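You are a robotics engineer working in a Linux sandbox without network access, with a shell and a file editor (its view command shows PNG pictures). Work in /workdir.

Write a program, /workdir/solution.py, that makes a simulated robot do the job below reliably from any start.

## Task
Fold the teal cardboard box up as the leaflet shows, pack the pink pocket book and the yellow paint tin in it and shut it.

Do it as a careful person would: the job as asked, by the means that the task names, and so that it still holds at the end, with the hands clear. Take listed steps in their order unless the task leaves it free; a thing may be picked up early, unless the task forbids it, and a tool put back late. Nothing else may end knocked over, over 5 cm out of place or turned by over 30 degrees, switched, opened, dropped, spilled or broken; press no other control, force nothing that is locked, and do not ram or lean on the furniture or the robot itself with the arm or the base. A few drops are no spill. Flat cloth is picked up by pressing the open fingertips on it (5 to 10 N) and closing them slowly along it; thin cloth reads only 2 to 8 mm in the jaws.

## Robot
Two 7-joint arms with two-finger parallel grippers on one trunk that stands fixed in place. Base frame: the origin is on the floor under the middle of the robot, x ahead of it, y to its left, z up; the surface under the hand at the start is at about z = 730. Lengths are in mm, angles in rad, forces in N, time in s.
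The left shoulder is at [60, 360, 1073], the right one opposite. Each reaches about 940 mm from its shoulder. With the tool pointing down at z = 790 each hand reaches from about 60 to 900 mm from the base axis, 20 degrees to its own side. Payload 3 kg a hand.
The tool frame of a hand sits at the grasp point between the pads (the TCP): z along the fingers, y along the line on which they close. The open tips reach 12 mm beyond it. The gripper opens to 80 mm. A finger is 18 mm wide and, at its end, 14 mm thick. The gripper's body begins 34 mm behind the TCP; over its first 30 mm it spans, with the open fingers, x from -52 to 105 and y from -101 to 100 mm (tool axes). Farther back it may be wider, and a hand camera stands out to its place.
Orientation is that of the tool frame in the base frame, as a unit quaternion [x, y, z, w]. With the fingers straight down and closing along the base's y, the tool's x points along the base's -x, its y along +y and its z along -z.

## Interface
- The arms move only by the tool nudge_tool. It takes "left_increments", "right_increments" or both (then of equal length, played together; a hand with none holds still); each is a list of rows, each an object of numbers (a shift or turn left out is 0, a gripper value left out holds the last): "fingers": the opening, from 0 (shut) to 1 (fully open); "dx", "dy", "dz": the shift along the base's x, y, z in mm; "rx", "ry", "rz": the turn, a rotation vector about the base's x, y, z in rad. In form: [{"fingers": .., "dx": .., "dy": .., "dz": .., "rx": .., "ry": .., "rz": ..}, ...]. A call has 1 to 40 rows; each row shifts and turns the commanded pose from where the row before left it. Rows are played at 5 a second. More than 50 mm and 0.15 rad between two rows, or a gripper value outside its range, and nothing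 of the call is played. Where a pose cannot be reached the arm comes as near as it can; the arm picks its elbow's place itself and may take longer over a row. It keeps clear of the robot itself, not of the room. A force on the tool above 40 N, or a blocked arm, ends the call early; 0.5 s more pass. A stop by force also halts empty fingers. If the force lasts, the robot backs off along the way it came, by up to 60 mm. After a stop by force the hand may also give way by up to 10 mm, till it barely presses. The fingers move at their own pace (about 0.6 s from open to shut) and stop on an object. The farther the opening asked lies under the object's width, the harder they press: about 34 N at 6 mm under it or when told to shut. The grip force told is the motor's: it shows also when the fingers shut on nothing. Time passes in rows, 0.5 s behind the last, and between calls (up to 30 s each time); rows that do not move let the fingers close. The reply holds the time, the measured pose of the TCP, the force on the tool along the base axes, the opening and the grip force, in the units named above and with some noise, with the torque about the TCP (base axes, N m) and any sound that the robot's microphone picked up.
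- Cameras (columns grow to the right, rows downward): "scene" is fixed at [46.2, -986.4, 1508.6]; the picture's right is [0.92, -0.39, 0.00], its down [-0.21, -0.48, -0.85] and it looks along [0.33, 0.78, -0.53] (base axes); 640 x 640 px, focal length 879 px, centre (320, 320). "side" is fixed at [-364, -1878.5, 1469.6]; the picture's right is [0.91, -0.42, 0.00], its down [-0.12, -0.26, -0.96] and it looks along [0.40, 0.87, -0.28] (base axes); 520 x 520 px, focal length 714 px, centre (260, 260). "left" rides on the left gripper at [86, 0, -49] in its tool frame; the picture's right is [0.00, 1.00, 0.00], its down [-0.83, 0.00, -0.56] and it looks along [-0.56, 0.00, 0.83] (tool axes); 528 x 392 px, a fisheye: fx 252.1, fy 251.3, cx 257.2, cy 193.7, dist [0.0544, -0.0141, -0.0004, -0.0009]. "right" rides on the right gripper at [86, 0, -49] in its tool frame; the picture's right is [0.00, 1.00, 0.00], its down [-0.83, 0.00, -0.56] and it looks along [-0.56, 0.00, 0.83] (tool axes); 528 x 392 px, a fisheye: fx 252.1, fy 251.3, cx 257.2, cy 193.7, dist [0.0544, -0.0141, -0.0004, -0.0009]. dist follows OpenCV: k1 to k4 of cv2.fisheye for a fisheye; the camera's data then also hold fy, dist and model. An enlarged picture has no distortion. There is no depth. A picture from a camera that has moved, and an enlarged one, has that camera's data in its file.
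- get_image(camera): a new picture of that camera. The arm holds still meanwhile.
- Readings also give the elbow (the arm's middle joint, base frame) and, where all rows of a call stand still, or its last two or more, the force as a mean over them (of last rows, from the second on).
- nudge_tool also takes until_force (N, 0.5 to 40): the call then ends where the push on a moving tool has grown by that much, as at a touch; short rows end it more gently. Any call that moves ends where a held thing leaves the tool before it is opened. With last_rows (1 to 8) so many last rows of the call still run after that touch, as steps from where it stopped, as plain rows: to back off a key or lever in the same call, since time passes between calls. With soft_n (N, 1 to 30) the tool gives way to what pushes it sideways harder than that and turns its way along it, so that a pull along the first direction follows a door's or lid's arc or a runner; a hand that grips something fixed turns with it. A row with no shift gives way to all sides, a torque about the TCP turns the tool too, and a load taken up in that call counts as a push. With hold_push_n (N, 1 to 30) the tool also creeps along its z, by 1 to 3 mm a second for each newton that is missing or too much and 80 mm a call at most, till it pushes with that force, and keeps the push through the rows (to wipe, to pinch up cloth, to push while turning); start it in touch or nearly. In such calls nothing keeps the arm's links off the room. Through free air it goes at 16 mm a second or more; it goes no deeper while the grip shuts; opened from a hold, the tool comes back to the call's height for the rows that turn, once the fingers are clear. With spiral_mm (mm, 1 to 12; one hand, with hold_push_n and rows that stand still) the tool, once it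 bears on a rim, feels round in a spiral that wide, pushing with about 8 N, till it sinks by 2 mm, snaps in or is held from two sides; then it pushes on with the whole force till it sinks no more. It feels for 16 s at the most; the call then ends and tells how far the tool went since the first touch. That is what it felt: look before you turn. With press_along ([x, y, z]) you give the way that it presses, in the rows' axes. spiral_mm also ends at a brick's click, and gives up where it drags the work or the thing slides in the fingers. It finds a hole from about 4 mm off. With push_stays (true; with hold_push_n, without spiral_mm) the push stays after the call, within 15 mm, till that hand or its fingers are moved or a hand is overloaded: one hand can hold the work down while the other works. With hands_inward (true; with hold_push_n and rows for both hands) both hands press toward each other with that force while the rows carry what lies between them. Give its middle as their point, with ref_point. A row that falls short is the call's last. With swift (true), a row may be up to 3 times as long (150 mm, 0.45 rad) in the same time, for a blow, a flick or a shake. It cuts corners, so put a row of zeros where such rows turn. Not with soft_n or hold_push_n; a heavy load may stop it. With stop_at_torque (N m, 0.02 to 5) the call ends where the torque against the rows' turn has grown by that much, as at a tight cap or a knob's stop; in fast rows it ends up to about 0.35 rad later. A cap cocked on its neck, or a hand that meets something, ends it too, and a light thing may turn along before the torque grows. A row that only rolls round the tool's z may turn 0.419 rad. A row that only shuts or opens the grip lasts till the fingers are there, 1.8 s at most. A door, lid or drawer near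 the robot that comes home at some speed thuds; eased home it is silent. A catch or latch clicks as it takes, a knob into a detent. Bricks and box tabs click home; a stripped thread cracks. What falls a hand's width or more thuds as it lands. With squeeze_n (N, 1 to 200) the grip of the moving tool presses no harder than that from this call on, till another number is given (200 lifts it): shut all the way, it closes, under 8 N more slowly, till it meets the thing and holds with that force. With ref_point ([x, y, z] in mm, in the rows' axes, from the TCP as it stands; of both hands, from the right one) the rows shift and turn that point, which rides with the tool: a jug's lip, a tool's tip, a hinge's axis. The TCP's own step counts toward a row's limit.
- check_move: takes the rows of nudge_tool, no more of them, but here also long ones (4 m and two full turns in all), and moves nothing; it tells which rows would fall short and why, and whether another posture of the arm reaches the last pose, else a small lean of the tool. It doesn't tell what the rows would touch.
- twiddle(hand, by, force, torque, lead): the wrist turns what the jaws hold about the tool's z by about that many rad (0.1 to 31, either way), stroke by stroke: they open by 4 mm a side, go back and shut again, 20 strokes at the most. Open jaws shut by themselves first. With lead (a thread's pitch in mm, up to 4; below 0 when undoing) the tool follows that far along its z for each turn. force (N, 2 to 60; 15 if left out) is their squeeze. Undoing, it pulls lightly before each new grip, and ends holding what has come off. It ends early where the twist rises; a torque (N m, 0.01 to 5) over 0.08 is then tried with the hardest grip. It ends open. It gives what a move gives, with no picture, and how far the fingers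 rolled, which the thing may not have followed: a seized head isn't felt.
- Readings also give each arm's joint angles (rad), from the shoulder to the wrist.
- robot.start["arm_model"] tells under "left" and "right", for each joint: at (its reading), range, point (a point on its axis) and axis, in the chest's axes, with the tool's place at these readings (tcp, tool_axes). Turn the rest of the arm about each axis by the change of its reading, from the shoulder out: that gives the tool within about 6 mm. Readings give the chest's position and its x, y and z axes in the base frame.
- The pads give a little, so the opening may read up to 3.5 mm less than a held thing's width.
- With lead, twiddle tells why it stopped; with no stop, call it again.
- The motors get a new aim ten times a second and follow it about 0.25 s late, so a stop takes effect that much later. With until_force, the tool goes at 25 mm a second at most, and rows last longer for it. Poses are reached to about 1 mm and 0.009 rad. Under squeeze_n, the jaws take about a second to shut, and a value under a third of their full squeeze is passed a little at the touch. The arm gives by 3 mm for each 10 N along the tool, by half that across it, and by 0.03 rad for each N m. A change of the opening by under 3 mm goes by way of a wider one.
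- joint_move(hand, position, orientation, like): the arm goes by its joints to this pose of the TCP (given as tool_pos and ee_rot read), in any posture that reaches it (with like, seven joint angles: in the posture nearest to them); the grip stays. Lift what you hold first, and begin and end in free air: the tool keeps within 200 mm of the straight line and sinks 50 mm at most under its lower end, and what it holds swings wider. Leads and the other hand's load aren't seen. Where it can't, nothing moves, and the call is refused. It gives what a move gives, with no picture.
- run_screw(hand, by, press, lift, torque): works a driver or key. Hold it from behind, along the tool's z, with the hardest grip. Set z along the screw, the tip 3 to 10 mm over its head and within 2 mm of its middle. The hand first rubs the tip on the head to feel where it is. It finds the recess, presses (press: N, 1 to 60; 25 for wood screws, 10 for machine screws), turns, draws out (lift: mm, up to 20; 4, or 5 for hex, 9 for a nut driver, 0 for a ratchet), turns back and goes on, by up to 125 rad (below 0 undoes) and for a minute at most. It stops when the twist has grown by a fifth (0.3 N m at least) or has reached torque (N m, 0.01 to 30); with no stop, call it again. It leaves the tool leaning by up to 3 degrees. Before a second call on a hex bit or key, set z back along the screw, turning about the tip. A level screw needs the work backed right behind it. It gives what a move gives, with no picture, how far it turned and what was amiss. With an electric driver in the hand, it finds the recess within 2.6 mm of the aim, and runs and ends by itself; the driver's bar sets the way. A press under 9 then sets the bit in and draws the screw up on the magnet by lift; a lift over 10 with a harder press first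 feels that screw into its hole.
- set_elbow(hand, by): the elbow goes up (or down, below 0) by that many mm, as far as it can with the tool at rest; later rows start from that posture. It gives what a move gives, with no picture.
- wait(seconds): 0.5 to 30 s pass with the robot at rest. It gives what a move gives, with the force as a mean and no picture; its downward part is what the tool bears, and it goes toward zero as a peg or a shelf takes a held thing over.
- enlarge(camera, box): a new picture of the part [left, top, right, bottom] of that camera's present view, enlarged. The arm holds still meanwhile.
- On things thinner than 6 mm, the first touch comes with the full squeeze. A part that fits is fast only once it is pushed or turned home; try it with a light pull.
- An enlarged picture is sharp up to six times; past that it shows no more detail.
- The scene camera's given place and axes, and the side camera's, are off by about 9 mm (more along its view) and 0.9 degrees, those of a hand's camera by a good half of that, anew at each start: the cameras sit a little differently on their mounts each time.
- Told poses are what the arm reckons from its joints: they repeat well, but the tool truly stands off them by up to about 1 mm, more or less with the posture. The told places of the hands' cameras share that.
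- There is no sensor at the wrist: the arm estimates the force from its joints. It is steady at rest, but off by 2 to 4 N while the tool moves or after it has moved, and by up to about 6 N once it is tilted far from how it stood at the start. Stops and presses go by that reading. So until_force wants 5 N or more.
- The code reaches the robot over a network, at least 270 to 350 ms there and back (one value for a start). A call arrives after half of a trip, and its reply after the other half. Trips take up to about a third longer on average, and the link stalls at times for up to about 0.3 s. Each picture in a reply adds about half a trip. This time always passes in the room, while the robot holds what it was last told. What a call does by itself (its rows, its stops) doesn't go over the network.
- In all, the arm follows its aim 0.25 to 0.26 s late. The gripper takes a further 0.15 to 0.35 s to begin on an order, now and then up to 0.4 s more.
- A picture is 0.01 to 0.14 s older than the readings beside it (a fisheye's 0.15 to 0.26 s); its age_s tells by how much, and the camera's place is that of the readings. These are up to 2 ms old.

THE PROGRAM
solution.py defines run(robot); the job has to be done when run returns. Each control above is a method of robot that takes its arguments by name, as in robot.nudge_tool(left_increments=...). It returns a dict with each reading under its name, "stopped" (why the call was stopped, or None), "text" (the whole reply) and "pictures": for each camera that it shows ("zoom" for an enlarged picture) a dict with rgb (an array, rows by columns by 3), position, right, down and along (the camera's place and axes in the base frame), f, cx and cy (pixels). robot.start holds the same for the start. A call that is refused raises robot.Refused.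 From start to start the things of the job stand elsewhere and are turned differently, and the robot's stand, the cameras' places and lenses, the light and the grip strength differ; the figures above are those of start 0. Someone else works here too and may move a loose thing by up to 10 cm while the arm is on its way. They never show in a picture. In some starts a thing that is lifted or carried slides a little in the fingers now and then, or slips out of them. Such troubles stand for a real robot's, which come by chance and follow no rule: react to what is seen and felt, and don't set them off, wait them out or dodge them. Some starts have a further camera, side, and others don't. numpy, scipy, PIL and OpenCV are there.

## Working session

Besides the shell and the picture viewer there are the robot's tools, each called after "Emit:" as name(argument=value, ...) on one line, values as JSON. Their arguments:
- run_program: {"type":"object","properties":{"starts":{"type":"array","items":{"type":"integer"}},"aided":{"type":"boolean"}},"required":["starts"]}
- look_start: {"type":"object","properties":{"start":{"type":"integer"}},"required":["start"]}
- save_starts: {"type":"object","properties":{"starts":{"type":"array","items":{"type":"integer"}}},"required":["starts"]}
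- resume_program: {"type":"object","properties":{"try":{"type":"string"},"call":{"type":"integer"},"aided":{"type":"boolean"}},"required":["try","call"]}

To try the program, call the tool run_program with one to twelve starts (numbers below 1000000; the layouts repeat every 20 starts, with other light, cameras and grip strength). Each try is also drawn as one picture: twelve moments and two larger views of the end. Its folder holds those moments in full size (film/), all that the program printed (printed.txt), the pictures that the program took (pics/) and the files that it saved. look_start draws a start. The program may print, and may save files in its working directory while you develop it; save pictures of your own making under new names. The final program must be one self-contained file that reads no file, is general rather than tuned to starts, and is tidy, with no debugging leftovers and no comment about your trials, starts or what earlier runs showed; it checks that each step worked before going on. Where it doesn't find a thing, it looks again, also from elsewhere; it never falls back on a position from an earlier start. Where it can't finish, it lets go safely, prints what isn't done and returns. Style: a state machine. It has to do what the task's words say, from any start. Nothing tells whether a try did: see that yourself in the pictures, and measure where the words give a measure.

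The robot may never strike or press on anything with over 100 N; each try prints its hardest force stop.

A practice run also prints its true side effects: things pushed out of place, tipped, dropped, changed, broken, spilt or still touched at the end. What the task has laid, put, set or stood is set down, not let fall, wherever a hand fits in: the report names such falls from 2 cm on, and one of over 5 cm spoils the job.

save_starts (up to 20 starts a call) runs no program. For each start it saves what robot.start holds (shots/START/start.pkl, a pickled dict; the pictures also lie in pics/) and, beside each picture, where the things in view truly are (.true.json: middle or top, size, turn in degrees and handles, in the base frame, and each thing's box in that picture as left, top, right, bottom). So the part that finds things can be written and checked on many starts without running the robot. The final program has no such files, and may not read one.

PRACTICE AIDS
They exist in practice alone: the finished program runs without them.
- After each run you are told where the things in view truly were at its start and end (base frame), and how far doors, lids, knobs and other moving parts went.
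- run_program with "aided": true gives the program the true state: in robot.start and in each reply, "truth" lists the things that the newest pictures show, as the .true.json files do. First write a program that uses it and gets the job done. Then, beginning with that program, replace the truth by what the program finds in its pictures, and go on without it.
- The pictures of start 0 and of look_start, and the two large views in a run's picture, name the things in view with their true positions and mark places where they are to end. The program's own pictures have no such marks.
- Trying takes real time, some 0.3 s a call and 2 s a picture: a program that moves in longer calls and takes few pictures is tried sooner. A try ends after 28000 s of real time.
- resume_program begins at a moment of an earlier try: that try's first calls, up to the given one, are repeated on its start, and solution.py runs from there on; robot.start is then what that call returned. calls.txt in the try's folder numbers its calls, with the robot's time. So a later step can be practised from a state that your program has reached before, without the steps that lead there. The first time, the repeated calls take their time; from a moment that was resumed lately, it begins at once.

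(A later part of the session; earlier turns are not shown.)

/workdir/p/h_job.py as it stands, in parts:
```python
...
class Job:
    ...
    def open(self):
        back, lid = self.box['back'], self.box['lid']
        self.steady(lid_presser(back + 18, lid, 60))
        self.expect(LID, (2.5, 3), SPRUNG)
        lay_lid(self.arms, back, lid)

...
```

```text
truly, at the start (base frame, mm): teal cardboard box middle [581.0, 10.0, 731.0], turned -173.0 degrees; pink pocket book middle [504.0, 386.0, 740.0], turned -94.0 degrees; teal cardboard box inside top [581.0, 9.0, 733.0], turned -173.0 degrees; yellow paint tin middle [446.0, 254.0, 739.0], turned 91.0 degrees; teal cardboard box left side middle [686.0, 23.0, 731.0], turned to -0.0 degrees (shut 90.0, open 0.0); teal cardboard box left back ear middle [698.0, -77.0, 731.0], turned to 0.0 degrees (shut 90.0, open 0.0); teal cardboard box back wall middle [593.0, -90.0, 731.0], turned to -0.0 degrees (shut 90.0, open 0.0); box leaflet middle [854.0, 113.0, 863.0], turned -88.0 degrees; teal cardboard box left lid wing middle [699.0, -176.0, 731.0], turned to 0.0 degrees (shut 90.0, open 0.0); teal cardboard box left front ear middle [674.0, 124.0, 731.0], turned to -0.0 degrees (shut 90.0, open 0.0); teal cardboard box lid middle [604.0, -185.0, 731.0], turned to 0.0 degrees (shut 90.0, open 0.0); teal cardboard box front wall middle [569.0, 110.0, 731.0], turned to -0.0 degrees (shut 90.0, open 0.0); teal cardboard box right side middle [476.0, -2.0, 731.0], turned to -0.0 degrees (shut 90.0, open 0.0); teal cardboard box right back ear middle [488.0, -102.0, 731.0], turned to 0.0 degrees (shut 90.0, open 0.0); teal cardboard box wall top middle [566.0, 138.0, 731.0], turned to -0.0 degrees (shut 90.0, open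 0.0); teal cardboard box inner wall middle [563.0, 164.0, 731.0], turned to 0.0 degrees (shut 90.0, open 0.0)
truly, at the end (base frame, mm): teal cardboard box middle [488.0, 55.0, 731.0], turned -179.0 degrees; pink pocket book middle [493.0, 84.0, 743.0], turned -179.0 degrees; teal cardboard box inside top [488.0, 53.0, 733.0], turned -179.0 degrees; yellow paint tin middle [490.0, 11.0, 742.0], turned -179.0 degrees; teal cardboard box wall top middle [487.0, 128.0, 780.0], turned to 86.2 degrees (shut 90.0, open 0.0); teal cardboard box front wall middle [487.0, 132.0, 756.0], turned to 89.4 degrees (shut 90.0, open 0.0); teal cardboard box inner wall middle [487.0, 124.0, 756.0], turned to 93.0 degrees (shut 90.0, open 0.0); teal cardboard box lid flap middle [487.0, 120.0, 756.0], turned to 85.8 degrees (shut 90.0, open 0.0); teal cardboard box lid middle [488.0, 48.0, 778.0], turned to 93.9 degrees (shut 90.0, open 0.0); teal cardboard box left front ear middle [540.0, 129.0, 756.0], turned to 89.6 degrees (shut 90.0, open 0.0); teal cardboard box right front ear middle [435.0, 127.0, 756.0], turned to 89.6 degrees (shut 90.0, open 0.0); teal cardboard box left lid wing middle [564.0, 51.0, 759.0], turned to 93.5 degrees (shut 90.0, open 0.0); teal cardboard box right lid wing middle [412.0, 49.0, 759.0], turned to 91.9 degrees (shut 90.0, open 0.0); teal cardboard box left side middle [570.0, 56.0, 756.0], turned to 89.5 degrees (shut 90.0, open 0.0); teal cardboard box back wall middle [489.0, -23.0, 756.0], turned to 87.5 degrees (shut 90.0, open 0.0); teal cardboard box right side middle [407.0, 54.0, 756.0], turned to 89.5 degrees (shut 90.0, open 0.0)
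truly, parts that move: teal cardboard box left side turns from 90 (shut) to 0 (open) degrees: -0 at the start, -0 to 144 on the way, 89.5 at the end; teal cardboard box left back ear turns from 90 (shut) to 0 (open) degrees: 0 at the start, -17.6 to 90 on the way, 89.4 at the end; teal cardboard box back wall turns from 90 (shut) to 0 (open) degrees: -0 at the start, -0.4 to 90.5 on the way, 87.5 at the end; teal cardboard box left lid wing turns from 90 (shut) to 0 (open) degrees: 0 at the start, 0 to 158.6 on the way, 93.5 at the end; teal cardboard box left front ear turns from 90 (shut) to 0 (open) degrees: -0 at the start, -17.3 to 90.5 on the way, 89.6 at the end; teal cardboard box lid turns from 90 (shut) to 0 (open) degrees: 0 at the start, -0.1 to 93.9 on the way, 93.9 at the end; teal cardboard box front wall turns from 90 (shut) to 0 (open) degrees: -0 at the start, -0.1 to 90.5 on the way, 89.4 at the end; teal cardboard box right side turns from 90 (shut) to 0 (open) degrees: -0 at the start, -0 to 143 on the way, 89.5 at the end
The box is folded, packed and shut.

start 3000: the program ran to its end; ended at 954 s after 382 calls; force stops 0; side effects: none; picture: runs/099_start3000/film.png
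truly, at the start (base frame, mm): teal cardboard box middle [433.0, -8.0, 731.0], turned -170.0 degrees; pink pocket book middle [385.0, 450.0, 740.0], turned -47.0 degrees; teal cardboard box inside top [433.0, -9.0, 733.0], turned -170.0 degrees; yellow paint tin middle [508.0, 322.0, 739.0], turned 170.0 degrees; box leaflet middle [696.0, 101.0, 863.0], turned -89.0 degrees; teal cardboard box left side middle [537.0, 11.0, 731.0], turned to -0.0 degrees (shut 90.0, open 0.0); teal cardboard box left front ear middle [519.0, 112.0, 731.0], turned to -0.0 degrees (shut 90.0, open 0.0); teal cardboard box front wall middle [416.0, 92.0, 731.0], turned to -0.0 degrees (shut 90.0, open 0.0); teal cardboard box wall top middle [411.0, 119.0, 731.0], turned to -0.0 degrees (shut 90.0, open 0.0); teal cardboard box inner wall middle [406.0, 145.0, 731.0], turned to 0.0 degrees (shut 90.0, open 0.0); teal cardboard box left back ear middle [554.0, -88.0, 731.0], turned to 0.0 degrees (shut 90.0, open 0.0); teal cardboard box back wall middle [451.0, -107.0, 731.0], turned to -0.0 degrees (shut 90.0, open 0.0); teal cardboard box right side middle [329.0, -26.0, 731.0], turned to 0.0 degrees (shut 90.0, open 0.0); teal cardboard box right front ear middle [311.0, 75.0, 731.0], turned to -0.0 degrees (shut 90.0, open 0.0); teal cardboard box right back ear middle [347.0, -125.0, 731.0], turned to 0.0 degrees (shut 90.0, open 0.0); teal cardboard box left lid wing middle [562.0, -187.0, 731.0], turned to 0.0 degrees (shut 90.0, open 0.0)
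truly, at the end (base frame, mm): teal cardboard box middle [379.0, 58.0, 731.0], turned 180.0 degrees; pink pocket book middle [383.0, 91.0, 743.0], turned -1.0 degrees; teal cardboard box left front ear middle [432.0, 132.0, 756.0], turned to 89.6 degrees (shut 90.0, open 0.0); teal cardboard box wall top middle [379.0, 132.0, 780.0], turned to 87.9 degrees (shut 90.0, open 0.0); teal cardboard box left lid wing middle [455.0, 54.0, 760.0], turned to 93.9 degrees (shut 90.0, open 0.0); teal cardboard box left side middle [461.0, 58.0, 756.0], turned to 89.5 degrees (shut 90.0, open 0.0); teal cardboard box front wall middle [379.0, 135.0, 756.0], turned to 89.4 degrees (shut 90.0, open 0.0); teal cardboard box lid flap middle [379.0, 124.0, 757.0], turned to 85.9 degrees (shut 90.0, open 0.0); teal cardboard box inner wall middle [379.0, 128.0, 756.0], turned to 91.3 degrees (shut 90.0, open 0.0); teal cardboard box lid middle [379.0, 51.0, 778.0], turned to 93.8 degrees (shut 90.0, open 0.0); teal cardboard box left back ear middle [434.0, -15.0, 756.0], turned to 89.4 degrees (shut 90.0, open 0.0); box leaflet middle [696.0, 101.0, 863.0], turned -89.0 degrees; teal cardboard box back wall middle [379.0, -19.0, 756.0], turned to 87.5 degrees (shut 90.0, open 0.0); teal cardboard box right lid wing middle [303.0, 54.0, 760.0], turned to 91.8 degrees (shut 90.0, open 0.0); teal cardboard box right back ear middle [324.0, -15.0, 756.0], turned to 89.4 degrees (shut 90.0, open 0.0); teal cardboard box right side middle [297.0, 59.0, 756.0], turned to 89.5 degrees (shut 90.0, open 0.0)
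truly, parts that move: teal cardboard box left side turns from 90 (shut) to 0 (open) degrees: -0 at the start, -0 to 145 on the way, 89.5 at the end; teal cardboard box left front ear turns from 90 (shut) to 0 (open) degrees: -0 at the start, -19.8 to 90.8 on the way, 89.6 at the end; teal cardboard box front wall turns from 90 (shut) to 0 (open) degrees: -0 at the start, -0.1 to 90.5 on the way, 89.4 at the end; teal cardboard box wall top turns from 90 (shut) to 0 (open) degrees: -0 at the start, -0 to 97.8 on the way, 87.9 at the end; teal cardboard box inner wall turns from 90 (shut) to 0 (open) degrees: 0 at the start, -1.6 to 107.3 on the way, 91.3 at the end; teal cardboard box left back ear turns from 90 (shut) to 0 (open) degrees: 0 at the start, -20.2 to 90.1 on the way, 89.4 at the end; teal cardboard box back wall turns from 90 (shut) to 0 (open) degrees: -0 at the start, -0.5 to 90.5 on the way, 87.5 at the end; teal cardboard box right side turns from 90 (shut) to 0 (open) degrees: 0 at the start, 0 to 143.2 on the way, 89.5 at the end
Could not carry the paint tin: the box seems to have moved. Looking again.
The box is folded, packed and shut.
```

```bash
cd /workdir; python3 - <<'E'
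import glob
from PIL import Image,ImageDraw
W=Image.new('RGB',(4*396,4*294))
for r,run in enumerate(('099_start3005','099_start3000')):
    fs=sorted(glob.glob(f'runs/{run}/pics/*.png'))[-8:]
    for i,f in enumerate(fs):
        im=Image.open(f).convert('RGB').resize((396,294));ImageDraw.Draw(im).text((5,5),run[-4:]+' '+f.split('/')[-1],fill='yellow');W.paste(im,(i%4*396,(2*r+i//4)*294))
W.save('tmp/packed099.png')
E
```

```text
(no output)
```

View /workdir/tmp/packed099.png

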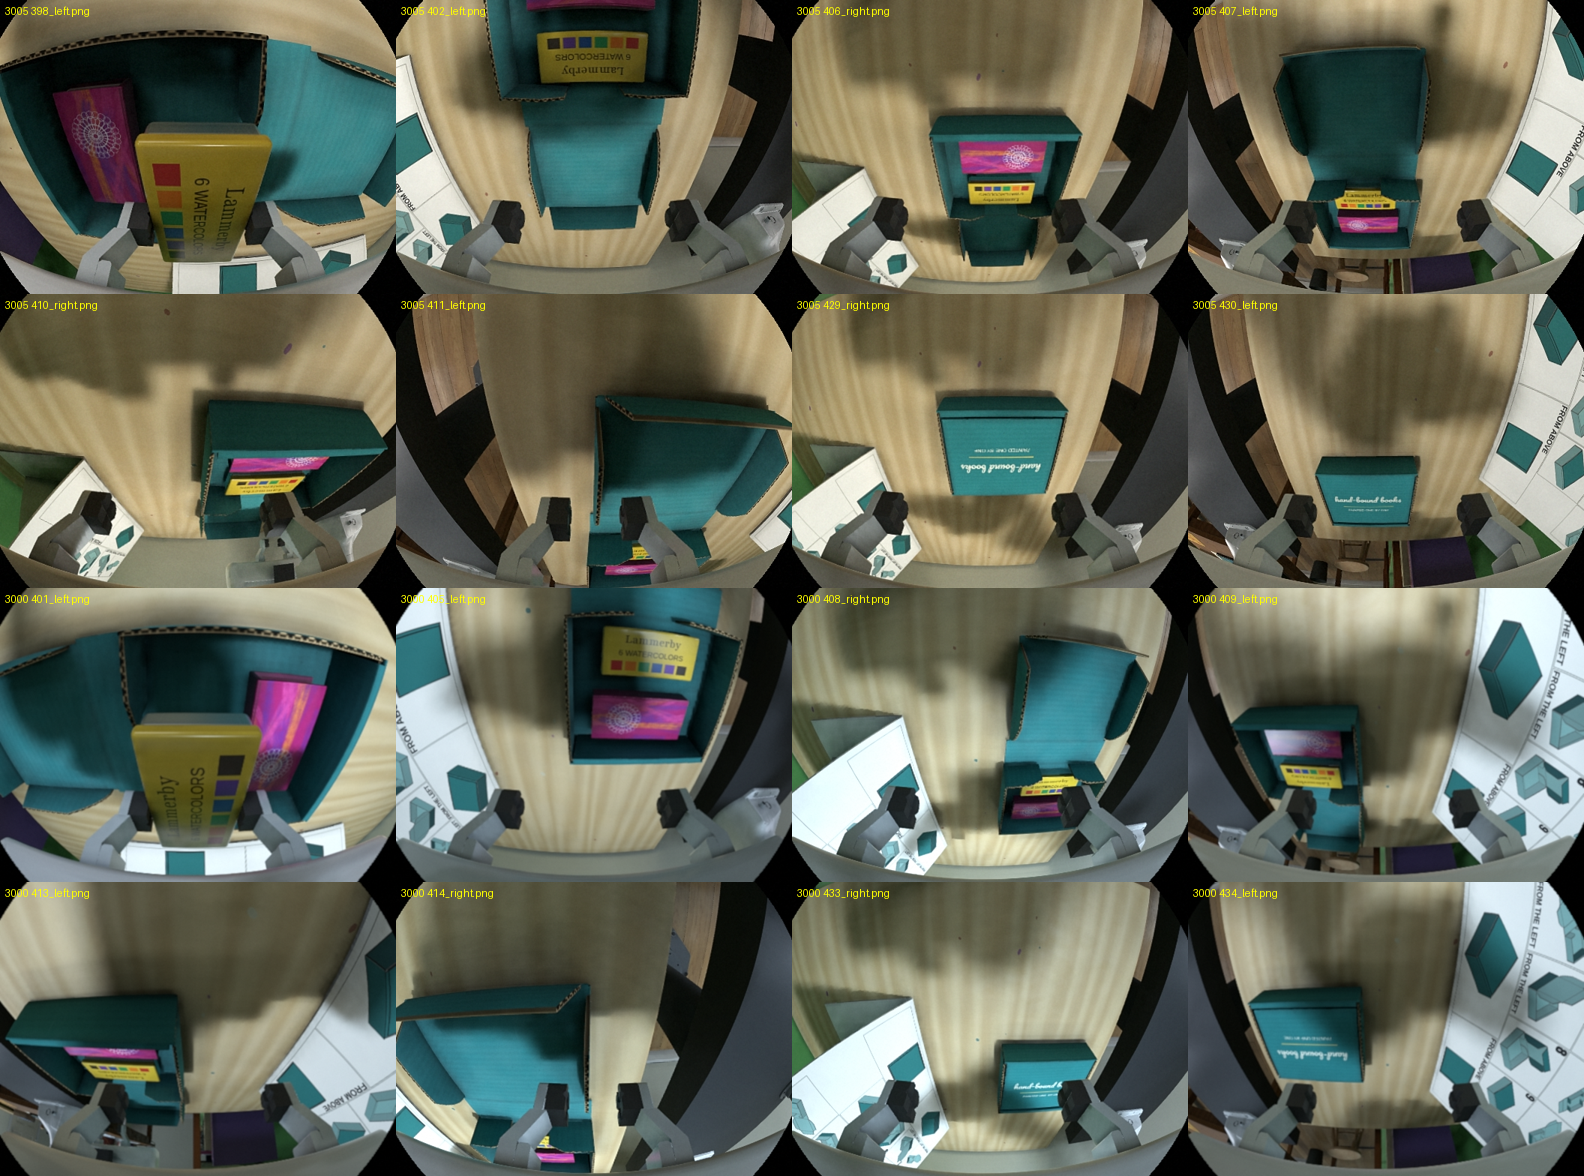

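Emit:
run_program(starts=[3002,3003,3006,3007,3008,3009,3010,3013,3015,3016])

```text
start 3002: the program ran to its end; ended at 988 s after 382 calls; force stops 0; side effects: none; picture: runs/100_start3002/film.png
truly, at the start (base frame, mm): teal cardboard box middle [547.0, 41.0, 731.0], turned 148.0 degrees; pink pocket book middle [461.0, 437.0, 740.0], turned 124.0 degrees; teal cardboard box inside top [546.0, 39.0, 733.0], turned 148.0 degrees; yellow paint tin middle [500.0, 274.0, 739.0], turned 35.0 degrees; teal cardboard box back wall middle [493.0, -44.0, 731.0], turned to -0.0 degrees (shut 90.0, open 0.0); teal cardboard box lid middle [442.0, -125.0, 731.0], turned to 0.0 degrees (shut 90.0, open 0.0); teal cardboard box left back ear middle [582.0, -101.0, 731.0], turned to 0.0 degrees (shut 90.0, open 0.0); teal cardboard box right back ear middle [404.0, 13.0, 731.0], turned to 0.0 degrees (shut 90.0, open 0.0); teal cardboard box left lid wing middle [521.0, -179.0, 731.0], turned to 0.0 degrees (shut 90.0, open 0.0); teal cardboard box right lid wing middle [360.0, -76.0, 731.0], turned to 0.0 degrees (shut 90.0, open 0.0); teal cardboard box lid flap middle [393.0, -202.0, 731.0], turned to 0.0 degrees (shut 90.0, open 0.0); teal cardboard box left side middle [636.0, -16.0, 731.0], turned to -0.0 degrees (shut 90.0, open 0.0); teal cardboard box right side middle [458.0, 97.0, 731.0], turned to 0.0 degrees (shut 90.0, open 0.0); teal cardboard box front wall middle [601.0, 126.0, 731.0], turned to -0.0 degrees (shut 90.0, open 0.0); teal cardboard box left front ear middle [691.0, 70.0, 731.0], turned to -0.0 degrees (shut 90.0, open 0.0); teal cardboard box right front ear middle [513.0, 184.0, 731.0], turned to -0.0 degrees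 (shut 90.0, open 0.0)
truly, at the end (base frame, mm): teal cardboard box middle [488.0, 54.0, 731.0], turned -179.0 degrees; pink pocket book middle [490.0, 84.0, 743.0], turned -180.0 degrees; teal cardboard box inside top [488.0, 52.0, 733.0], turned -179.0 degrees; yellow paint tin middle [489.0, 10.0, 742.0], turned 1.0 degrees; teal cardboard box wall top middle [487.0, 128.0, 780.0], turned to 86.8 degrees (shut 90.0, open 0.0); teal cardboard box front wall middle [487.0, 131.0, 756.0], turned to 89.4 degrees (shut 90.0, open 0.0); teal cardboard box inner wall middle [487.0, 124.0, 756.0], turned to 92.3 degrees (shut 90.0, open 0.0); teal cardboard box lid flap middle [487.0, 120.0, 756.0], turned to 86.0 degrees (shut 90.0, open 0.0); teal cardboard box left front ear middle [539.0, 128.0, 756.0], turned to 89.6 degrees (shut 90.0, open 0.0); teal cardboard box lid middle [488.0, 47.0, 777.0], turned to 93.8 degrees (shut 90.0, open 0.0); teal cardboard box right front ear middle [434.0, 127.0, 756.0], turned to 89.6 degrees (shut 90.0, open 0.0); teal cardboard box left lid wing middle [564.0, 51.0, 759.0], turned to 93.3 degrees (shut 90.0, open 0.0); teal cardboard box right lid wing middle [411.0, 49.0, 759.0], turned to 91.7 degrees (shut 90.0, open 0.0); teal cardboard box left side middle [570.0, 55.0, 756.0], turned to 89.5 degrees (shut 90.0, open 0.0); teal cardboard box back wall middle [489.0, -23.0, 756.0], turned to 87.9 degrees (shut 90.0, open 0.0); teal cardboard box right side middle [406.0, 53.0, 756.0], turned to 89.5 degrees (shut 90.0, open 0.0)
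truly, parts that move: teal cardboard box back wall turns from 90 (shut) to 0 (open) degrees: -0 at the start, -0.2 to 90.5 on the way, 87.9 at the end; teal cardboard box lid turns from 90 (shut) to 0 (open) degrees: 0 at the start, -0.1 to 93.8 on the way, 93.8 at the end; teal cardboard box left back ear turns from 90 (shut) to 0 (open) degrees: 0 at the start, -17.1 to 90 on the way, 89.4 at the end; teal cardboard box right back ear turns from 90 (shut) to 0 (open) degrees: 0 at the start, -13.7 to 90 on the way, 89.4 at the end; teal cardboard box left lid wing turns from 90 (shut) to 0 (open) degrees: 0 at the start, 0 to 158 on the way, 93.3 at the end; teal cardboard box right lid wing turns from 90 (shut) to 0 (open) degrees: 0 at the start, 0 to 159.1 on the way, 91.7 at the end; teal cardboard box lid flap turns from 90 (shut) to 0 (open) degrees: 0 at the start, 0 to 130.9 on the way, 86 at the end; teal cardboard box left side turns from 90 (shut) to 0 (open) degrees: -0 at the start, -0 to 143.8 on the way, 89.5 at the end
The box is folded, packed and shut.

start 3003: the program ran to its end; ended at 948 s after 384 calls; force stops 0; side effects: none; picture: runs/100_start3003/film.png
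truly, at the start (base frame, mm): teal cardboard box middle [469.0, 57.0, 731.0], turned -166.0 degrees; pink pocket book middle [351.0, 377.0, 740.0], turned 121.0 degrees; teal cardboard box inside top [470.0, 56.0, 733.0], turned -166.0 degrees; yellow paint tin middle [537.0, 371.0, 739.0], turned 111.0 degrees; teal cardboard box left side middle [572.0, 82.0, 731.0], turned to -0.0 degrees (shut 90.0, open 0.0); teal cardboard box front wall middle [446.0, 155.0, 731.0], turned to -0.0 degrees (shut 90.0, open 0.0); teal cardboard box back wall middle [493.0, -41.0, 731.0], turned to -0.0 degrees (shut 90.0, open 0.0); teal cardboard box right side middle [367.0, 32.0, 731.0], turned to -0.0 degrees (shut 90.0, open 0.0); teal cardboard box wall top middle [439.0, 182.0, 731.0], turned to -0.0 degrees (shut 90.0, open 0.0); teal cardboard box left front ear middle [548.0, 182.0, 731.0], turned to -0.0 degrees (shut 90.0, open 0.0); teal cardboard box left back ear middle [596.0, -15.0, 731.0], turned to 0.0 degrees (shut 90.0, open 0.0); teal cardboard box inner wall middle [433.0, 208.0, 731.0], turned to 0.0 degrees (shut 90.0, open 0.0); teal cardboard box right front ear middle [343.0, 132.0, 731.0], turned to -0.0 degrees (shut 90.0, open 0.0); teal cardboard box right back ear middle [391.0, -65.0, 731.0], turned to 0.0 degrees (shut 90.0, open 0.0); box leaflet middle [742.0, 148.0, 863.0], turned -94.0 degrees; teal cardboard box lid middle [516.0, -133.0, 731.0], turned to 0.0 degrees (shut 90.0, open 0.0)
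truly, at the end (base frame, mm): teal cardboard box middle [401.0, 55.0, 731.0], turned 180.0 degrees; pink pocket book middle [400.0, 84.0, 743.0], turned 180.0 degrees; yellow paint tin middle [400.0, 11.0, 742.0], turned 179.0 degrees; teal cardboard box wall top middle [401.0, 128.0, 780.0], turned to 89.5 degrees (shut 90.0, open 0.0); teal cardboard box left front ear middle [453.0, 128.0, 756.0], turned to 89.6 degrees (shut 90.0, open 0.0); teal cardboard box front wall middle [401.0, 132.0, 756.0], turned to 89.4 degrees (shut 90.0, open 0.0); teal cardboard box inner wall middle [401.0, 124.0, 756.0], turned to 89.7 degrees (shut 90.0, open 0.0); teal cardboard box lid flap middle [401.0, 120.0, 755.0], turned to 86.0 degrees (shut 90.0, open 0.0); teal cardboard box left lid wing middle [476.0, 50.0, 759.0], turned to 93.4 degrees (shut 90.0, open 0.0); teal cardboard box left side middle [482.0, 55.0, 756.0], turned to 89.5 degrees (shut 90.0, open 0.0); teal cardboard box lid middle [401.0, 48.0, 777.0], turned to 93.8 degrees (shut 90.0, open 0.0); teal cardboard box left back ear middle [455.0, -19.0, 756.0], turned to 89.4 degrees (shut 90.0, open 0.0); teal cardboard box back wall middle [400.0, -23.0, 756.0], turned to 88.0 degrees (shut 90.0, open 0.0); teal cardboard box right lid wing middle [324.0, 51.0, 759.0], turned to 91.6 degrees (shut 90.0, open 0.0); teal cardboard box right back ear middle [346.0, -19.0, 756.0], turned to 89.4 degrees (shut 90.0, open 0.0); teal cardboard box right side middle [319.0, 55.0, 756.0], turned to 89.5 degrees (shut 90.0, open 0.0)
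truly, parts that move: teal cardboard box left side turns from 90 (shut) to 0 (open) degrees: -0 at the start, -0 to 143.8 on the way, 89.5 at the end; teal cardboard box front wall turns from 90 (shut) to 0 (open) degrees: -0 at the start, -0.1 to 90.6 on the way, 89.4 at the end; teal cardboard box back wall turns from 90 (shut) to 0 (open) degrees: -0 at the start, -0.2 to 90.5 on the way, 88 at the end; teal cardboard box right side turns from 90 (shut) to 0 (open) degrees: -0 at the start, -0 to 142.3 on the way, 89.5 at the end; teal cardboard box wall top turns from 90 (shut) to 0 (open) degrees: -0 at the start, -0 to 98.1 on the way, 89.5 at the end; teal cardboard box left front ear turns from 90 (shut) to 0 (open) degrees: -0 at the start, -16.8 to 91.3 on the way, 89.6 at the end; teal cardboard box left back ear turns from 90 (shut) to 0 (open) degrees: 0 at the start, -17.2 to 90 on the way, 89.4 at the end; teal cardboard box inner wall turns from 90 (shut) to 0 (open) degrees: 0 at the start, -1.6 to 108.1 on the way, 89.7 at the end
Could not carry the paint tin: it slipped out of the fingers. Looking again.
The box is folded, packed and shut.

start 3006: the program ran to its end; ended at 898 s after 353 calls; force stops 1, the hardest at 40 N; side effects: none; picture: runs/100_start3006/film.png
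truly, at the start (base frame, mm): teal cardboard box middle [429.0, -12.0, 731.0], turned 5.0 degrees; pink pocket book middle [390.0, 406.0, 740.0], turned 140.0 degrees; teal cardboard box inside top [429.0, -10.0, 733.0], turned 5.0 degrees; yellow paint tin middle [521.0, 395.0, 739.0], turned -83.0 degrees; box leaflet middle [724.0, 101.0, 863.0], turned -90.0 degrees; teal cardboard box lid flap middle [404.0, 274.0, 731.0], turned to 0.0 degrees (shut 90.0, open 0.0); teal cardboard box right side middle [534.0, -3.0, 731.0], turned to -0.0 degrees (shut 90.0, open 0.0); teal cardboard box right front ear middle [543.0, -105.0, 731.0], turned to -0.0 degrees (shut 90.0, open 0.0); teal cardboard box right lid wing middle [506.0, 195.0, 731.0], turned to 0.0 degrees (shut 90.0, open 0.0); teal cardboard box lid middle [412.0, 183.0, 731.0], turned to 0.0 degrees (shut 90.0, open 0.0); teal cardboard box right back ear middle [525.0, 97.0, 731.0], turned to 0.0 degrees (shut 90.0, open 0.0); teal cardboard box left lid wing middle [316.0, 178.0, 731.0], turned to 0.0 degrees (shut 90.0, open 0.0); teal cardboard box front wall middle [438.0, -113.0, 731.0], turned to -0.0 degrees (shut 90.0, open 0.0); teal cardboard box wall top middle [440.0, -140.0, 731.0], turned to -0.0 degrees (shut 90.0, open 0.0); brown sample album middle [579.0, -412.0, 1096.0], turned -90.0 degrees; teal cardboard box inner wall middle [443.0, -167.0, 731.0], turned to 0.0 degrees (shut 90.0, open 0.0)
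truly, at the end (base frame, mm): teal cardboard box middle [364.0, -55.0, 731.0], turned 1.0 degrees; pink pocket book middle [365.0, -84.0, 743.0], turned -179.0 degrees; teal cardboard box inside top [364.0, -54.0, 733.0], turned 1.0 degrees; yellow paint tin middle [365.0, -12.0, 742.0], turned -179.0 degrees; teal cardboard box right front ear middle [417.0, -128.0, 756.0], turned to 89.6 degrees (shut 90.0, open 0.0); teal cardboard box wall top middle [365.0, -129.0, 780.0], turned to 87.1 degrees (shut 90.0, open 0.0); teal cardboard box right lid wing middle [440.0, -50.0, 760.0], turned to 93.7 degrees (shut 90.0, open 0.0); teal cardboard box right side middle [446.0, -54.0, 756.0], turned to 89.5 degrees (shut 90.0, open 0.0); teal cardboard box front wall middle [365.0, -132.0, 756.0], turned to 89.4 degrees (shut 90.0, open 0.0); teal cardboard box inner wall middle [365.0, -125.0, 756.0], turned to 92.1 degrees (shut 90.0, open 0.0); teal cardboard box lid flap middle [365.0, -121.0, 757.0], turned to 85.9 degrees (shut 90.0, open 0.0); teal cardboard box lid middle [364.0, -48.0, 778.0], turned to 93.8 degrees (shut 90.0, open 0.0); teal cardboard box right back ear middle [418.0, 19.0, 756.0], turned to 89.4 degrees (shut 90.0, open 0.0); teal cardboard box left front ear middle [312.0, -129.0, 756.0], turned to 89.6 degrees (shut 90.0, open 0.0); teal cardboard box back wall middle [363.0, 22.0, 756.0], turned to 87.5 degrees (shut 90.0, open 0.0); box leaflet middle [724.0, 101.0, 863.0], turned -90.0 degrees
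truly, parts that move: teal cardboard box lid flap turns from 90 (shut) to 0 (open) degrees: 0 at the start, 0 to 129.9 on the way, 85.9 at the end; teal cardboard box right side turns from 90 (shut) to 0 (open) degrees: -0 at the start, -0 to 144.5 on the way, 89.5 at the end; teal cardboard box right front ear turns from 90 (shut) to 0 (open) degrees: -0 at the start, -18.4 to 91.3 on the way, 89.6 at the end; teal cardboard box right lid wing turns from 90 (shut) to 0 (open) degrees: 0 at the start, 0 to 158.8 on the way, 93.7 at the end; teal cardboard box lid turns from 90 (shut) to 0 (open) degrees: 0 at the start, -0.1 to 93.8 on the way, 93.8 at the end; teal cardboard box right back ear turns from 90 (shut) to 0 (open) degrees: 0 at the start, -18.8 to 90.1 on the way, 89.4 at the end; teal cardboard box left lid wing turns from 90 (shut) to 0 (open) degrees: 0 at the start, 0 to 158.8 on the way, 91.8 at the end; teal cardboard box front wall turns from 90 (shut) to 0 (open) degrees: -0 at the start, -0 to 90.5 on the way, 89.4 at the end
The box is folded, packed and shut.

start 3007: the program ran to its end; ended at 938 s after 379 calls; force stops 1, the hardest at 40 N; side effects: none; picture: runs/100_start3007/film.png
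truly, at the start (base frame, mm): teal cardboard box middle [417.0, -25.0, 731.0], turned -1.0 degrees; pink pocket book middle [344.0, 416.0, 740.0], turned -120.0 degrees; teal cardboard box inside top [417.0, -23.0, 733.0], turned -1.0 degrees; yellow paint tin middle [488.0, 416.0, 739.0], turned 17.0 degrees; teal cardboard box right side middle [523.0, -27.0, 731.0], turned to -0.0 degrees (shut 90.0, open 0.0); teal cardboard box right front ear middle [521.0, -129.0, 731.0], turned to -0.0 degrees (shut 90.0, open 0.0); teal cardboard box front wall middle [416.0, -126.0, 731.0], turned to -0.0 degrees (shut 90.0, open 0.0); teal cardboard box right back ear middle [524.0, 74.0, 731.0], turned to 0.0 degrees (shut 90.0, open 0.0); teal cardboard box wall top middle [415.0, -153.0, 731.0], turned to -0.0 degrees (shut 90.0, open 0.0); teal cardboard box back wall middle [419.0, 76.0, 731.0], turned to -0.0 degrees (shut 90.0, open 0.0); teal cardboard box inner wall middle [415.0, -180.0, 731.0], turned to 0.0 degrees (shut 90.0, open 0.0); teal cardboard box left side middle [312.0, -23.0, 731.0], turned to -0.0 degrees (shut 90.0, open 0.0); teal cardboard box left front ear middle [310.0, -126.0, 731.0], turned to -0.0 degrees (shut 90.0, open 0.0); teal cardboard box left back ear middle [313.0, 77.0, 731.0], turned to 0.0 degrees (shut 90.0, open 0.0); teal cardboard box right lid wing middle [516.0, 173.0, 731.0], turned to 0.0 degrees (shut 90.0, open 0.0); teal cardboard box lid middle [420.0, 171.0, 731.0], turned to 0.0 degrees (shut 90.0, open 0.0)
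truly, at the end (base frame, mm): teal cardboard box middle [414.0, -57.0, 731.0], turned 0.0 degrees; pink pocket book middle [414.0, -88.0, 743.0], turned 180.0 degrees; teal cardboard box inside top [414.0, -55.0, 733.0], turned 0.0 degrees; yellow paint tin middle [414.0, -16.0, 742.0], turned 0.0 degrees; teal cardboard box wall top middle [414.0, -131.0, 780.0], turned to 88.0 degrees (shut 90.0, open 0.0); teal cardboard box right front ear middle [466.0, -131.0, 756.0], turned to 89.6 degrees (shut 90.0, open 0.0); teal cardboard box front wall middle [414.0, -134.0, 756.0], turned to 89.4 degrees (shut 90.0, open 0.0); teal cardboard box inner wall middle [414.0, -127.0, 756.0], turned to 91.1 degrees (shut 90.0, open 0.0); teal cardboard box lid flap middle [414.0, -122.0, 755.0], turned to 85.1 degrees (shut 90.0, open 0.0); teal cardboard box lid middle [414.0, -50.0, 777.0], turned to 94.6 degrees (shut 90.0, open 0.0); teal cardboard box right lid wing middle [490.0, -52.0, 758.0], turned to 93.3 degrees (shut 90.0, open 0.0); teal cardboard box right side middle [496.0, -57.0, 756.0], turned to 89.7 degrees (shut 90.0, open 0.0); teal cardboard box right back ear middle [469.0, 16.0, 756.0], turned to 89.4 degrees (shut 90.0, open 0.0); teal cardboard box left front ear middle [361.0, -131.0, 756.0], turned to 89.6 degrees (shut 90.0, open 0.0); teal cardboard box back wall middle [414.0, 20.0, 756.0], turned to 87.5 degrees (shut 90.0, open 0.0); teal cardboard box left lid wing middle [338.0, -52.0, 758.0], turned to 91.9 degrees (shut 90.0, open 0.0)
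truly, parts that move: teal cardboard box right side turns from 90 (shut) to 0 (open) degrees: -0 at the start, -0 to 145 on the way, 89.7 at the end; teal cardboard box right front ear turns from 90 (shut) to 0 (open) degrees: -0 at the start, -19.8 to 92.5 on the way, 89.6 at the end; teal cardboard box front wall turns from 90 (shut) to 0 (open) degrees: -0 at the start, -0 to 90.6 on the way, 89.4 at the end; teal cardboard box right back ear turns from 90 (shut) to 0 (open) degrees: 0 at the start, -20.1 to 90.9 on the way, 89.4 at the end; teal cardboard box wall top turns from 90 (shut) to 0 (open) degrees: -0 at the start, -0 to 98.4 on the way, 88 at the end; teal cardboard box back wall turns from 90 (shut) to 0 (open) degrees: -0 at the start, -0.1 to 90.5 on the way, 87.5 at the end; teal cardboard box inner wall turns from 90 (shut) to 0 (open) degrees: 0 at the start, -0.8 to 108.7 on the way, 91.1 at the end; teal cardboard box left side turns from 90 (shut) to 0 (open) degrees: -0 at the start, -0 to 143.4 on the way, 89.7 at the end
Could not shut the lid: the box seems to have moved. Looking again.
The box is folded, packed and shut.

start 3008: the program ran to its end; ended at 995 s after 405 calls; force stops 0; side effects: none; picture: runs/100_start3008/film.png
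truly, at the start (base frame, mm): teal cardboard box middle [478.0, -91.0, 731.0], turned -5.0 degrees; pink pocket book middle [467.0, 408.0, 740.0], turned -69.0 degrees; teal cardboard box inside top [478.0, -89.0, 733.0], turned -5.0 degrees; yellow paint tin middle [599.0, 356.0, 739.0], turned 105.0 degrees; brown sample album middle [729.0, -412.0, 1096.0], turned -90.0 degrees; teal cardboard box right side middle [583.0, -101.0, 731.0], turned to -0.0 degrees (shut 90.0, open 0.0); teal cardboard box lid flap middle [505.0, 195.0, 731.0], turned to 0.0 degrees (shut 90.0, open 0.0); teal cardboard box right front ear middle [573.0, -203.0, 731.0], turned to -0.0 degrees (shut 90.0, open 0.0); black sample album middle [727.0, -453.0, 1083.0], turned -90.0 degrees; teal cardboard box right back ear middle [593.0, -1.0, 731.0], turned to 0.0 degrees (shut 90.0, open 0.0); box leaflet middle [826.0, 32.0, 863.0], turned -107.0 degrees; teal cardboard box left lid wing middle [402.0, 117.0, 731.0], turned to 0.0 degrees (shut 90.0, open 0.0); teal cardboard box front wall middle [468.0, -191.0, 731.0], turned to -0.0 degrees (shut 90.0, open 0.0); teal cardboard box wall top middle [466.0, -218.0, 731.0], turned to -0.0 degrees (shut 90.0, open 0.0); teal cardboard box inner wall middle [463.0, -245.0, 731.0], turned to 0.0 degrees (shut 90.0, open 0.0); teal cardboard box lid middle [497.0, 105.0, 731.0], turned to 0.0 degrees (shut 90.0, open 0.0)
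truly, at the end (base frame, mm): teal cardboard box middle [459.0, -55.0, 731.0], turned -1.0 degrees; pink pocket book middle [457.0, -84.0, 743.0], turned -1.0 degrees; teal cardboard box inside top [459.0, -53.0, 733.0], turned -1.0 degrees; yellow paint tin middle [456.0, -12.0, 742.0], turned 179.0 degrees; teal cardboard box wall top middle [458.0, -128.0, 780.0], turned to 87.4 degrees (shut 90.0, open 0.0); teal cardboard box right front ear middle [510.0, -129.0, 756.0], turned to 89.6 degrees (shut 90.0, open 0.0); teal cardboard box front wall middle [458.0, -131.0, 756.0], turned to 89.4 degrees (shut 90.0, open 0.0); teal cardboard box inner wall middle [458.0, -124.0, 756.0], turned to 91.7 degrees (shut 90.0, open 0.0); teal cardboard box lid flap middle [458.0, -120.0, 756.0], turned to 85.8 degrees (shut 90.0, open 0.0); teal cardboard box lid middle [459.0, -48.0, 777.0], turned to 93.9 degrees (shut 90.0, open 0.0); teal cardboard box left front ear middle [405.0, -127.0, 756.0], turned to 89.6 degrees (shut 90.0, open 0.0); teal cardboard box right lid wing middle [535.0, -51.0, 759.0], turned to 93.1 degrees (shut 90.0, open 0.0); teal cardboard box right side middle [540.0, -56.0, 756.0], turned to 89.5 degrees (shut 90.0, open 0.0); teal cardboard box back wall middle [460.0, 23.0, 756.0], turned to 87.8 degrees (shut 90.0, open 0.0); teal cardboard box right back ear middle [514.0, 18.0, 756.0], turned to 89.4 degrees (shut 90.0, open 0.0); teal cardboard box left lid wing middle [382.0, -49.0, 759.0], turned to 92.0 degrees (shut 90.0, open 0.0)
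truly, parts that move: teal cardboard box right side turns from 90 (shut) to 0 (open) degrees: -0 at the start, -0 to 144 on the way, 89.5 at the end; teal cardboard box lid flap turns from 90 (shut) to 0 (open) degrees: 0 at the start, 0 to 132 on the way, 85.8 at the end; teal cardboard box right front ear turns from 90 (shut) to 0 (open) degrees: -0 at the start, -17.1 to 92.6 on the way, 89.6 at the end; teal cardboard box right back ear turns from 90 (shut) to 0 (open) degrees: 0 at the start, -17.5 to 90.1 on the way, 89.4 at the end; teal cardboard box left lid wing turns from 90 (shut) to 0 (open) degrees: 0 at the start, 0 to 158.4 on the way, 92 at the end; teal cardboard box front wall turns from 90 (shut) to 0 (open) degrees: -0 at the start, -0 to 90.6 on the way, 89.4 at the end; teal cardboard box wall top turns from 90 (shut) to 0 (open) degrees: -0 at the start, -0 to 98.4 on the way, 87.4 at the end; teal cardboard box inner wall turns from 90 (shut) to 0 (open) degrees: 0 at the start, -1 to 111.5 on the way, 91.7 at the end
Could not carry the paint tin: the box seems to have moved. Looking again.
The box is folded, packed and shut.

start 3009: the program ran to its end; ended at 953 s after 380 calls; force stops 0; side effects: none; picture: runs/100_start3009/film.png
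truly, at the start (base frame, mm): teal cardboard box middle [587.0, 21.0, 731.0], turned 134.0 degrees; pink pocket book middle [443.0, 374.0, 740.0], turned -128.0 degrees; teal cardboard box inside top [586.0, 20.0, 733.0], turned 134.0 degrees; yellow paint tin middle [608.0, 332.0, 739.0], turned 35.0 degrees; teal cardboard box back wall middle [514.0, -49.0, 731.0], turned to -0.0 degrees (shut 90.0, open 0.0); teal cardboard box lid middle [446.0, -115.0, 731.0], turned to 0.0 degrees (shut 90.0, open 0.0); teal cardboard box right back ear middle [442.0, 28.0, 731.0], turned to 0.0 degrees (shut 90.0, open 0.0); teal cardboard box right lid wing middle [377.0, -48.0, 731.0], turned to 0.0 degrees (shut 90.0, open 0.0); teal cardboard box left back ear middle [588.0, -125.0, 731.0], turned to 0.0 degrees (shut 90.0, open 0.0); teal cardboard box left lid wing middle [509.0, -186.0, 731.0], turned to 0.0 degrees (shut 90.0, open 0.0); teal cardboard box lid flap middle [380.0, -178.0, 731.0], turned to 0.0 degrees (shut 90.0, open 0.0); teal cardboard box right side middle [514.0, 97.0, 731.0], turned to 0.0 degrees (shut 90.0, open 0.0); teal cardboard box left side middle [660.0, -55.0, 731.0], turned to -0.0 degrees (shut 90.0, open 0.0); teal cardboard box front wall middle [660.0, 91.0, 731.0], turned to -0.0 degrees (shut 90.0, open 0.0); teal cardboard box right front ear middle [588.0, 168.0, 731.0], turned to -0.0 degrees (shut 90.0, open 0.0); teal cardboard box wall top middle [680.0, 110.0, 731.0], turned to -0.0 degrees (shut 90.0, open 0.0)
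truly, at the end (base frame, mm): teal cardboard box middle [491.0, 54.0, 731.0], turned -180.0 degrees; pink pocket book middle [492.0, 82.0, 743.0], turned -180.0 degrees; teal cardboard box inside top [491.0, 52.0, 733.0], turned -180.0 degrees; yellow paint tin middle [492.0, 8.0, 742.0], turned 1.0 degrees; teal cardboard box wall top middle [491.0, 127.0, 780.0], turned to 85.3 degrees (shut 90.0, open 0.0); teal cardboard box front wall middle [491.0, 131.0, 756.0], turned to 89.4 degrees (shut 90.0, open 0.0); teal cardboard box inner wall middle [491.0, 123.0, 756.0], turned to 93.8 degrees (shut 90.0, open 0.0); teal cardboard box lid flap middle [491.0, 119.0, 756.0], turned to 85.8 degrees (shut 90.0, open 0.0); teal cardboard box lid middle [491.0, 47.0, 778.0], turned to 93.9 degrees (shut 90.0, open 0.0); teal cardboard box left front ear middle [543.0, 127.0, 756.0], turned to 89.6 degrees (shut 90.0, open 0.0); teal cardboard box right front ear middle [438.0, 127.0, 756.0], turned to 89.6 degrees (shut 90.0, open 0.0); teal cardboard box left lid wing middle [567.0, 49.0, 759.0], turned to 93.9 degrees (shut 90.0, open 0.0); teal cardboard box right lid wing middle [414.0, 49.0, 759.0], turned to 91.9 degrees (shut 90.0, open 0.0); teal cardboard box back wall middle [491.0, -24.0, 756.0], turned to 87.5 degrees (shut 90.0, open 0.0); teal cardboard box left side middle [573.0, 54.0, 756.0], turned to 89.5 degrees (shut 90.0, open 0.0); teal cardboard box right side middle [409.0, 54.0, 756.0], turned to 89.5 degrees (shut 90.0, open 0.0)
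truly, parts that move: teal cardboard box back wall turns from 90 (shut) to 0 (open) degrees: -0 at the start, -0.1 to 90.5 on the way, 87.5 at the end; teal cardboard box lid turns from 90 (shut) to 0 (open) degrees: 0 at the start, -0.1 to 93.9 on the way, 93.9 at the end; teal cardboard box right back ear turns from 90 (shut) to 0 (open) degrees: 0 at the start, -12.6 to 90 on the way, 89.4 at the end; teal cardboard box right lid wing turns from 90 (shut) to 0 (open) degrees: 0 at the start, 0 to 157.7 on the way, 91.9 at the end; teal cardboard box left back ear turns from 90 (shut) to 0 (open) degrees: 0 at the start, -17 to 90 on the way, 89.4 at the end; teal cardboard box left lid wing turns from 90 (shut) to 0 (open) degrees: 0 at the start, 0 to 159.2 on the way, 93.9 at the end; teal cardboard box lid flap turns from 90 (shut) to 0 (open) degrees: 0 at the start, 0 to 133.5 on the way, 85.8 at the end; teal cardboard box right side turns from 90 (shut) to 0 (open) degrees: 0 at the start, 0 to 142.1 on the way, 89.5 at the end
The box is folded, packed and shut.

start 3010: the program ran to its end; ended at 951 s after 375 calls; force stops 1, the hardest at 40 N; side effects: none; picture: runs/100_start3010/film.png
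truly, at the start (base frame, mm): teal cardboard box middle [473.0, 3.0, 731.0], turned 16.0 degrees; pink pocket book middle [328.0, 425.0, 740.0], turned -173.0 degrees; teal cardboard box inside top [472.0, 5.0, 733.0], turned 16.0 degrees; yellow paint tin middle [672.0, 416.0, 739.0], turned 107.0 degrees; teal cardboard box front wall middle [501.0, -93.0, 731.0], turned to -0.0 degrees (shut 90.0, open 0.0); teal cardboard box wall top middle [509.0, -120.0, 731.0], turned to -0.0 degrees (shut 90.0, open 0.0); teal cardboard box inner wall middle [517.0, -146.0, 731.0], turned to 0.0 degrees (shut 90.0, open 0.0); teal cardboard box left front ear middle [401.0, -125.0, 731.0], turned to -0.0 degrees (shut 90.0, open 0.0); teal cardboard box left side middle [371.0, -27.0, 731.0], turned to -0.0 degrees (shut 90.0, open 0.0); teal cardboard box right front ear middle [603.0, -65.0, 731.0], turned to -0.0 degrees (shut 90.0, open 0.0); teal cardboard box right side middle [574.0, 33.0, 731.0], turned to -0.0 degrees (shut 90.0, open 0.0); box leaflet middle [731.0, 35.0, 863.0], turned -94.0 degrees; teal cardboard box back wall middle [444.0, 100.0, 731.0], turned to -0.0 degrees (shut 90.0, open 0.0); teal cardboard box left back ear middle [343.0, 69.0, 731.0], turned to 0.0 degrees (shut 90.0, open 0.0); brown sample album middle [629.0, -412.0, 1096.0], turned -90.0 degrees; teal cardboard box right back ear middle [546.0, 129.0, 731.0], turned to 0.0 degrees (shut 90.0, open 0.0)
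truly, at the end (base frame, mm): teal cardboard box middle [403.0, -53.0, 731.0], turned 1.0 degrees; pink pocket book middle [405.0, -81.0, 743.0], turned -180.0 degrees; teal cardboard box inside top [403.0, -52.0, 733.0], turned 1.0 degrees; yellow paint tin middle [402.0, -8.0, 742.0], turned -180.0 degrees; teal cardboard box wall top middle [404.0, -127.0, 780.0], turned to 87.5 degrees (shut 90.0, open 0.0); teal cardboard box right front ear middle [456.0, -126.0, 756.0], turned to 89.6 degrees (shut 90.0, open 0.0); teal cardboard box front wall middle [404.0, -130.0, 756.0], turned to 89.4 degrees (shut 90.0, open 0.0); teal cardboard box inner wall middle [403.0, -123.0, 756.0], turned to 91.7 degrees (shut 90.0, open 0.0); teal cardboard box lid flap middle [403.0, -119.0, 757.0], turned to 85.8 degrees (shut 90.0, open 0.0); teal cardboard box right lid wing middle [478.0, -48.0, 759.0], turned to 94.2 degrees (shut 90.0, open 0.0); teal cardboard box right side middle [484.0, -53.0, 756.0], turned to 89.5 degrees (shut 90.0, open 0.0); teal cardboard box lid middle [403.0, -46.0, 778.0], turned to 93.8 degrees (shut 90.0, open 0.0); teal cardboard box right back ear middle [457.0, 21.0, 756.0], turned to 89.4 degrees (shut 90.0, open 0.0); teal cardboard box left front ear middle [351.0, -127.0, 756.0], turned to 89.6 degrees (shut 90.0, open 0.0); teal cardboard box back wall middle [402.0, 24.0, 756.0], turned to 87.5 degrees (shut 90.0, open 0.0); teal cardboard box left lid wing middle [326.0, -50.0, 759.0], turned to 91.6 degrees (shut 90.0, open 0.0)
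truly, parts that move: teal cardboard box front wall turns from 90 (shut) to 0 (open) degrees: -0 at the start, -0 to 90.5 on the way, 89.4 at the end; teal cardboard box wall top turns from 90 (shut) to 0 (open) degrees: -0 at the start, -0 to 97.8 on the way, 87.5 at the end; teal cardboard box inner wall turns from 90 (shut) to 0 (open) degrees: 0 at the start, -0.9 to 110.4 on the way, 91.7 at the end; teal cardboard box left front ear turns from 90 (shut) to 0 (open) degrees: -0 at the start, -17.3 to 90.5 on the way, 89.6 at the end; teal cardboard box left side turns from 90 (shut) to 0 (open) degrees: -0 at the start, -0 to 144 on the way, 89.5 at the end; teal cardboard box right front ear turns from 90 (shut) to 0 (open) degrees: -0 at the start, -18 to 90.5 on the way, 89.6 at the end; teal cardboard box right side turns from 90 (shut) to 0 (open) degrees: -0 at the start, -0 to 144.3 on the way, 89.5 at the end; teal cardboard box back wall turns from 90 (shut) to 0 (open) degrees: -0 at the start, -0.2 to 90.6 on the way, 87.5 at the end
Could not carry the pocket book: it slipped out of the fingers. Looking again.
The box is folded, packed and shut.

start 3013: the program ran to its end; ended at 1011 s after 427 calls; force stops 0; side effects: none; picture: runs/100_start3013/film.png
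truly, at the start (base frame, mm): teal cardboard box middle [618.0, -23.0, 731.0], turned 44.0 degrees; pink pocket book middle [724.0, 363.0, 740.0], turned -19.0 degrees; teal cardboard box inside top [617.0, -21.0, 733.0], turned 44.0 degrees; yellow paint tin middle [605.0, 468.0, 739.0], turned 167.0 degrees; teal cardboard box left back ear middle [472.0, -25.0, 731.0], turned to 0.0 degrees (shut 90.0, open 0.0); teal cardboard box left side middle [542.0, -97.0, 731.0], turned to 0.0 degrees (shut 90.0, open 0.0); teal cardboard box back wall middle [547.0, 49.0, 731.0], turned to -0.0 degrees (shut 90.0, open 0.0); teal cardboard box left lid wing middle [410.0, 53.0, 731.0], turned to 0.0 degrees (shut 90.0, open 0.0); teal cardboard box lid middle [480.0, 118.0, 731.0], turned to -0.0 degrees (shut 90.0, open 0.0); teal cardboard box left front ear middle [614.0, -170.0, 731.0], turned to -0.0 degrees (shut 90.0, open 0.0); teal cardboard box front wall middle [688.0, -95.0, 731.0], turned to -0.0 degrees (shut 90.0, open 0.0); teal cardboard box right back ear middle [623.0, 123.0, 731.0], turned to 0.0 degrees (shut 90.0, open 0.0); teal cardboard box right side middle [693.0, 51.0, 731.0], turned to -0.0 degrees (shut 90.0, open 0.0); teal cardboard box lid flap middle [417.0, 183.0, 731.0], turned to 0.0 degrees (shut 90.0, open 0.0); teal cardboard box wall top middle [707.0, -114.0, 731.0], turned to -0.0 degrees (shut 90.0, open 0.0); teal cardboard box right lid wing middle [546.0, 186.0, 731.0], turned to 0.0 degrees (shut 90.0, open 0.0)
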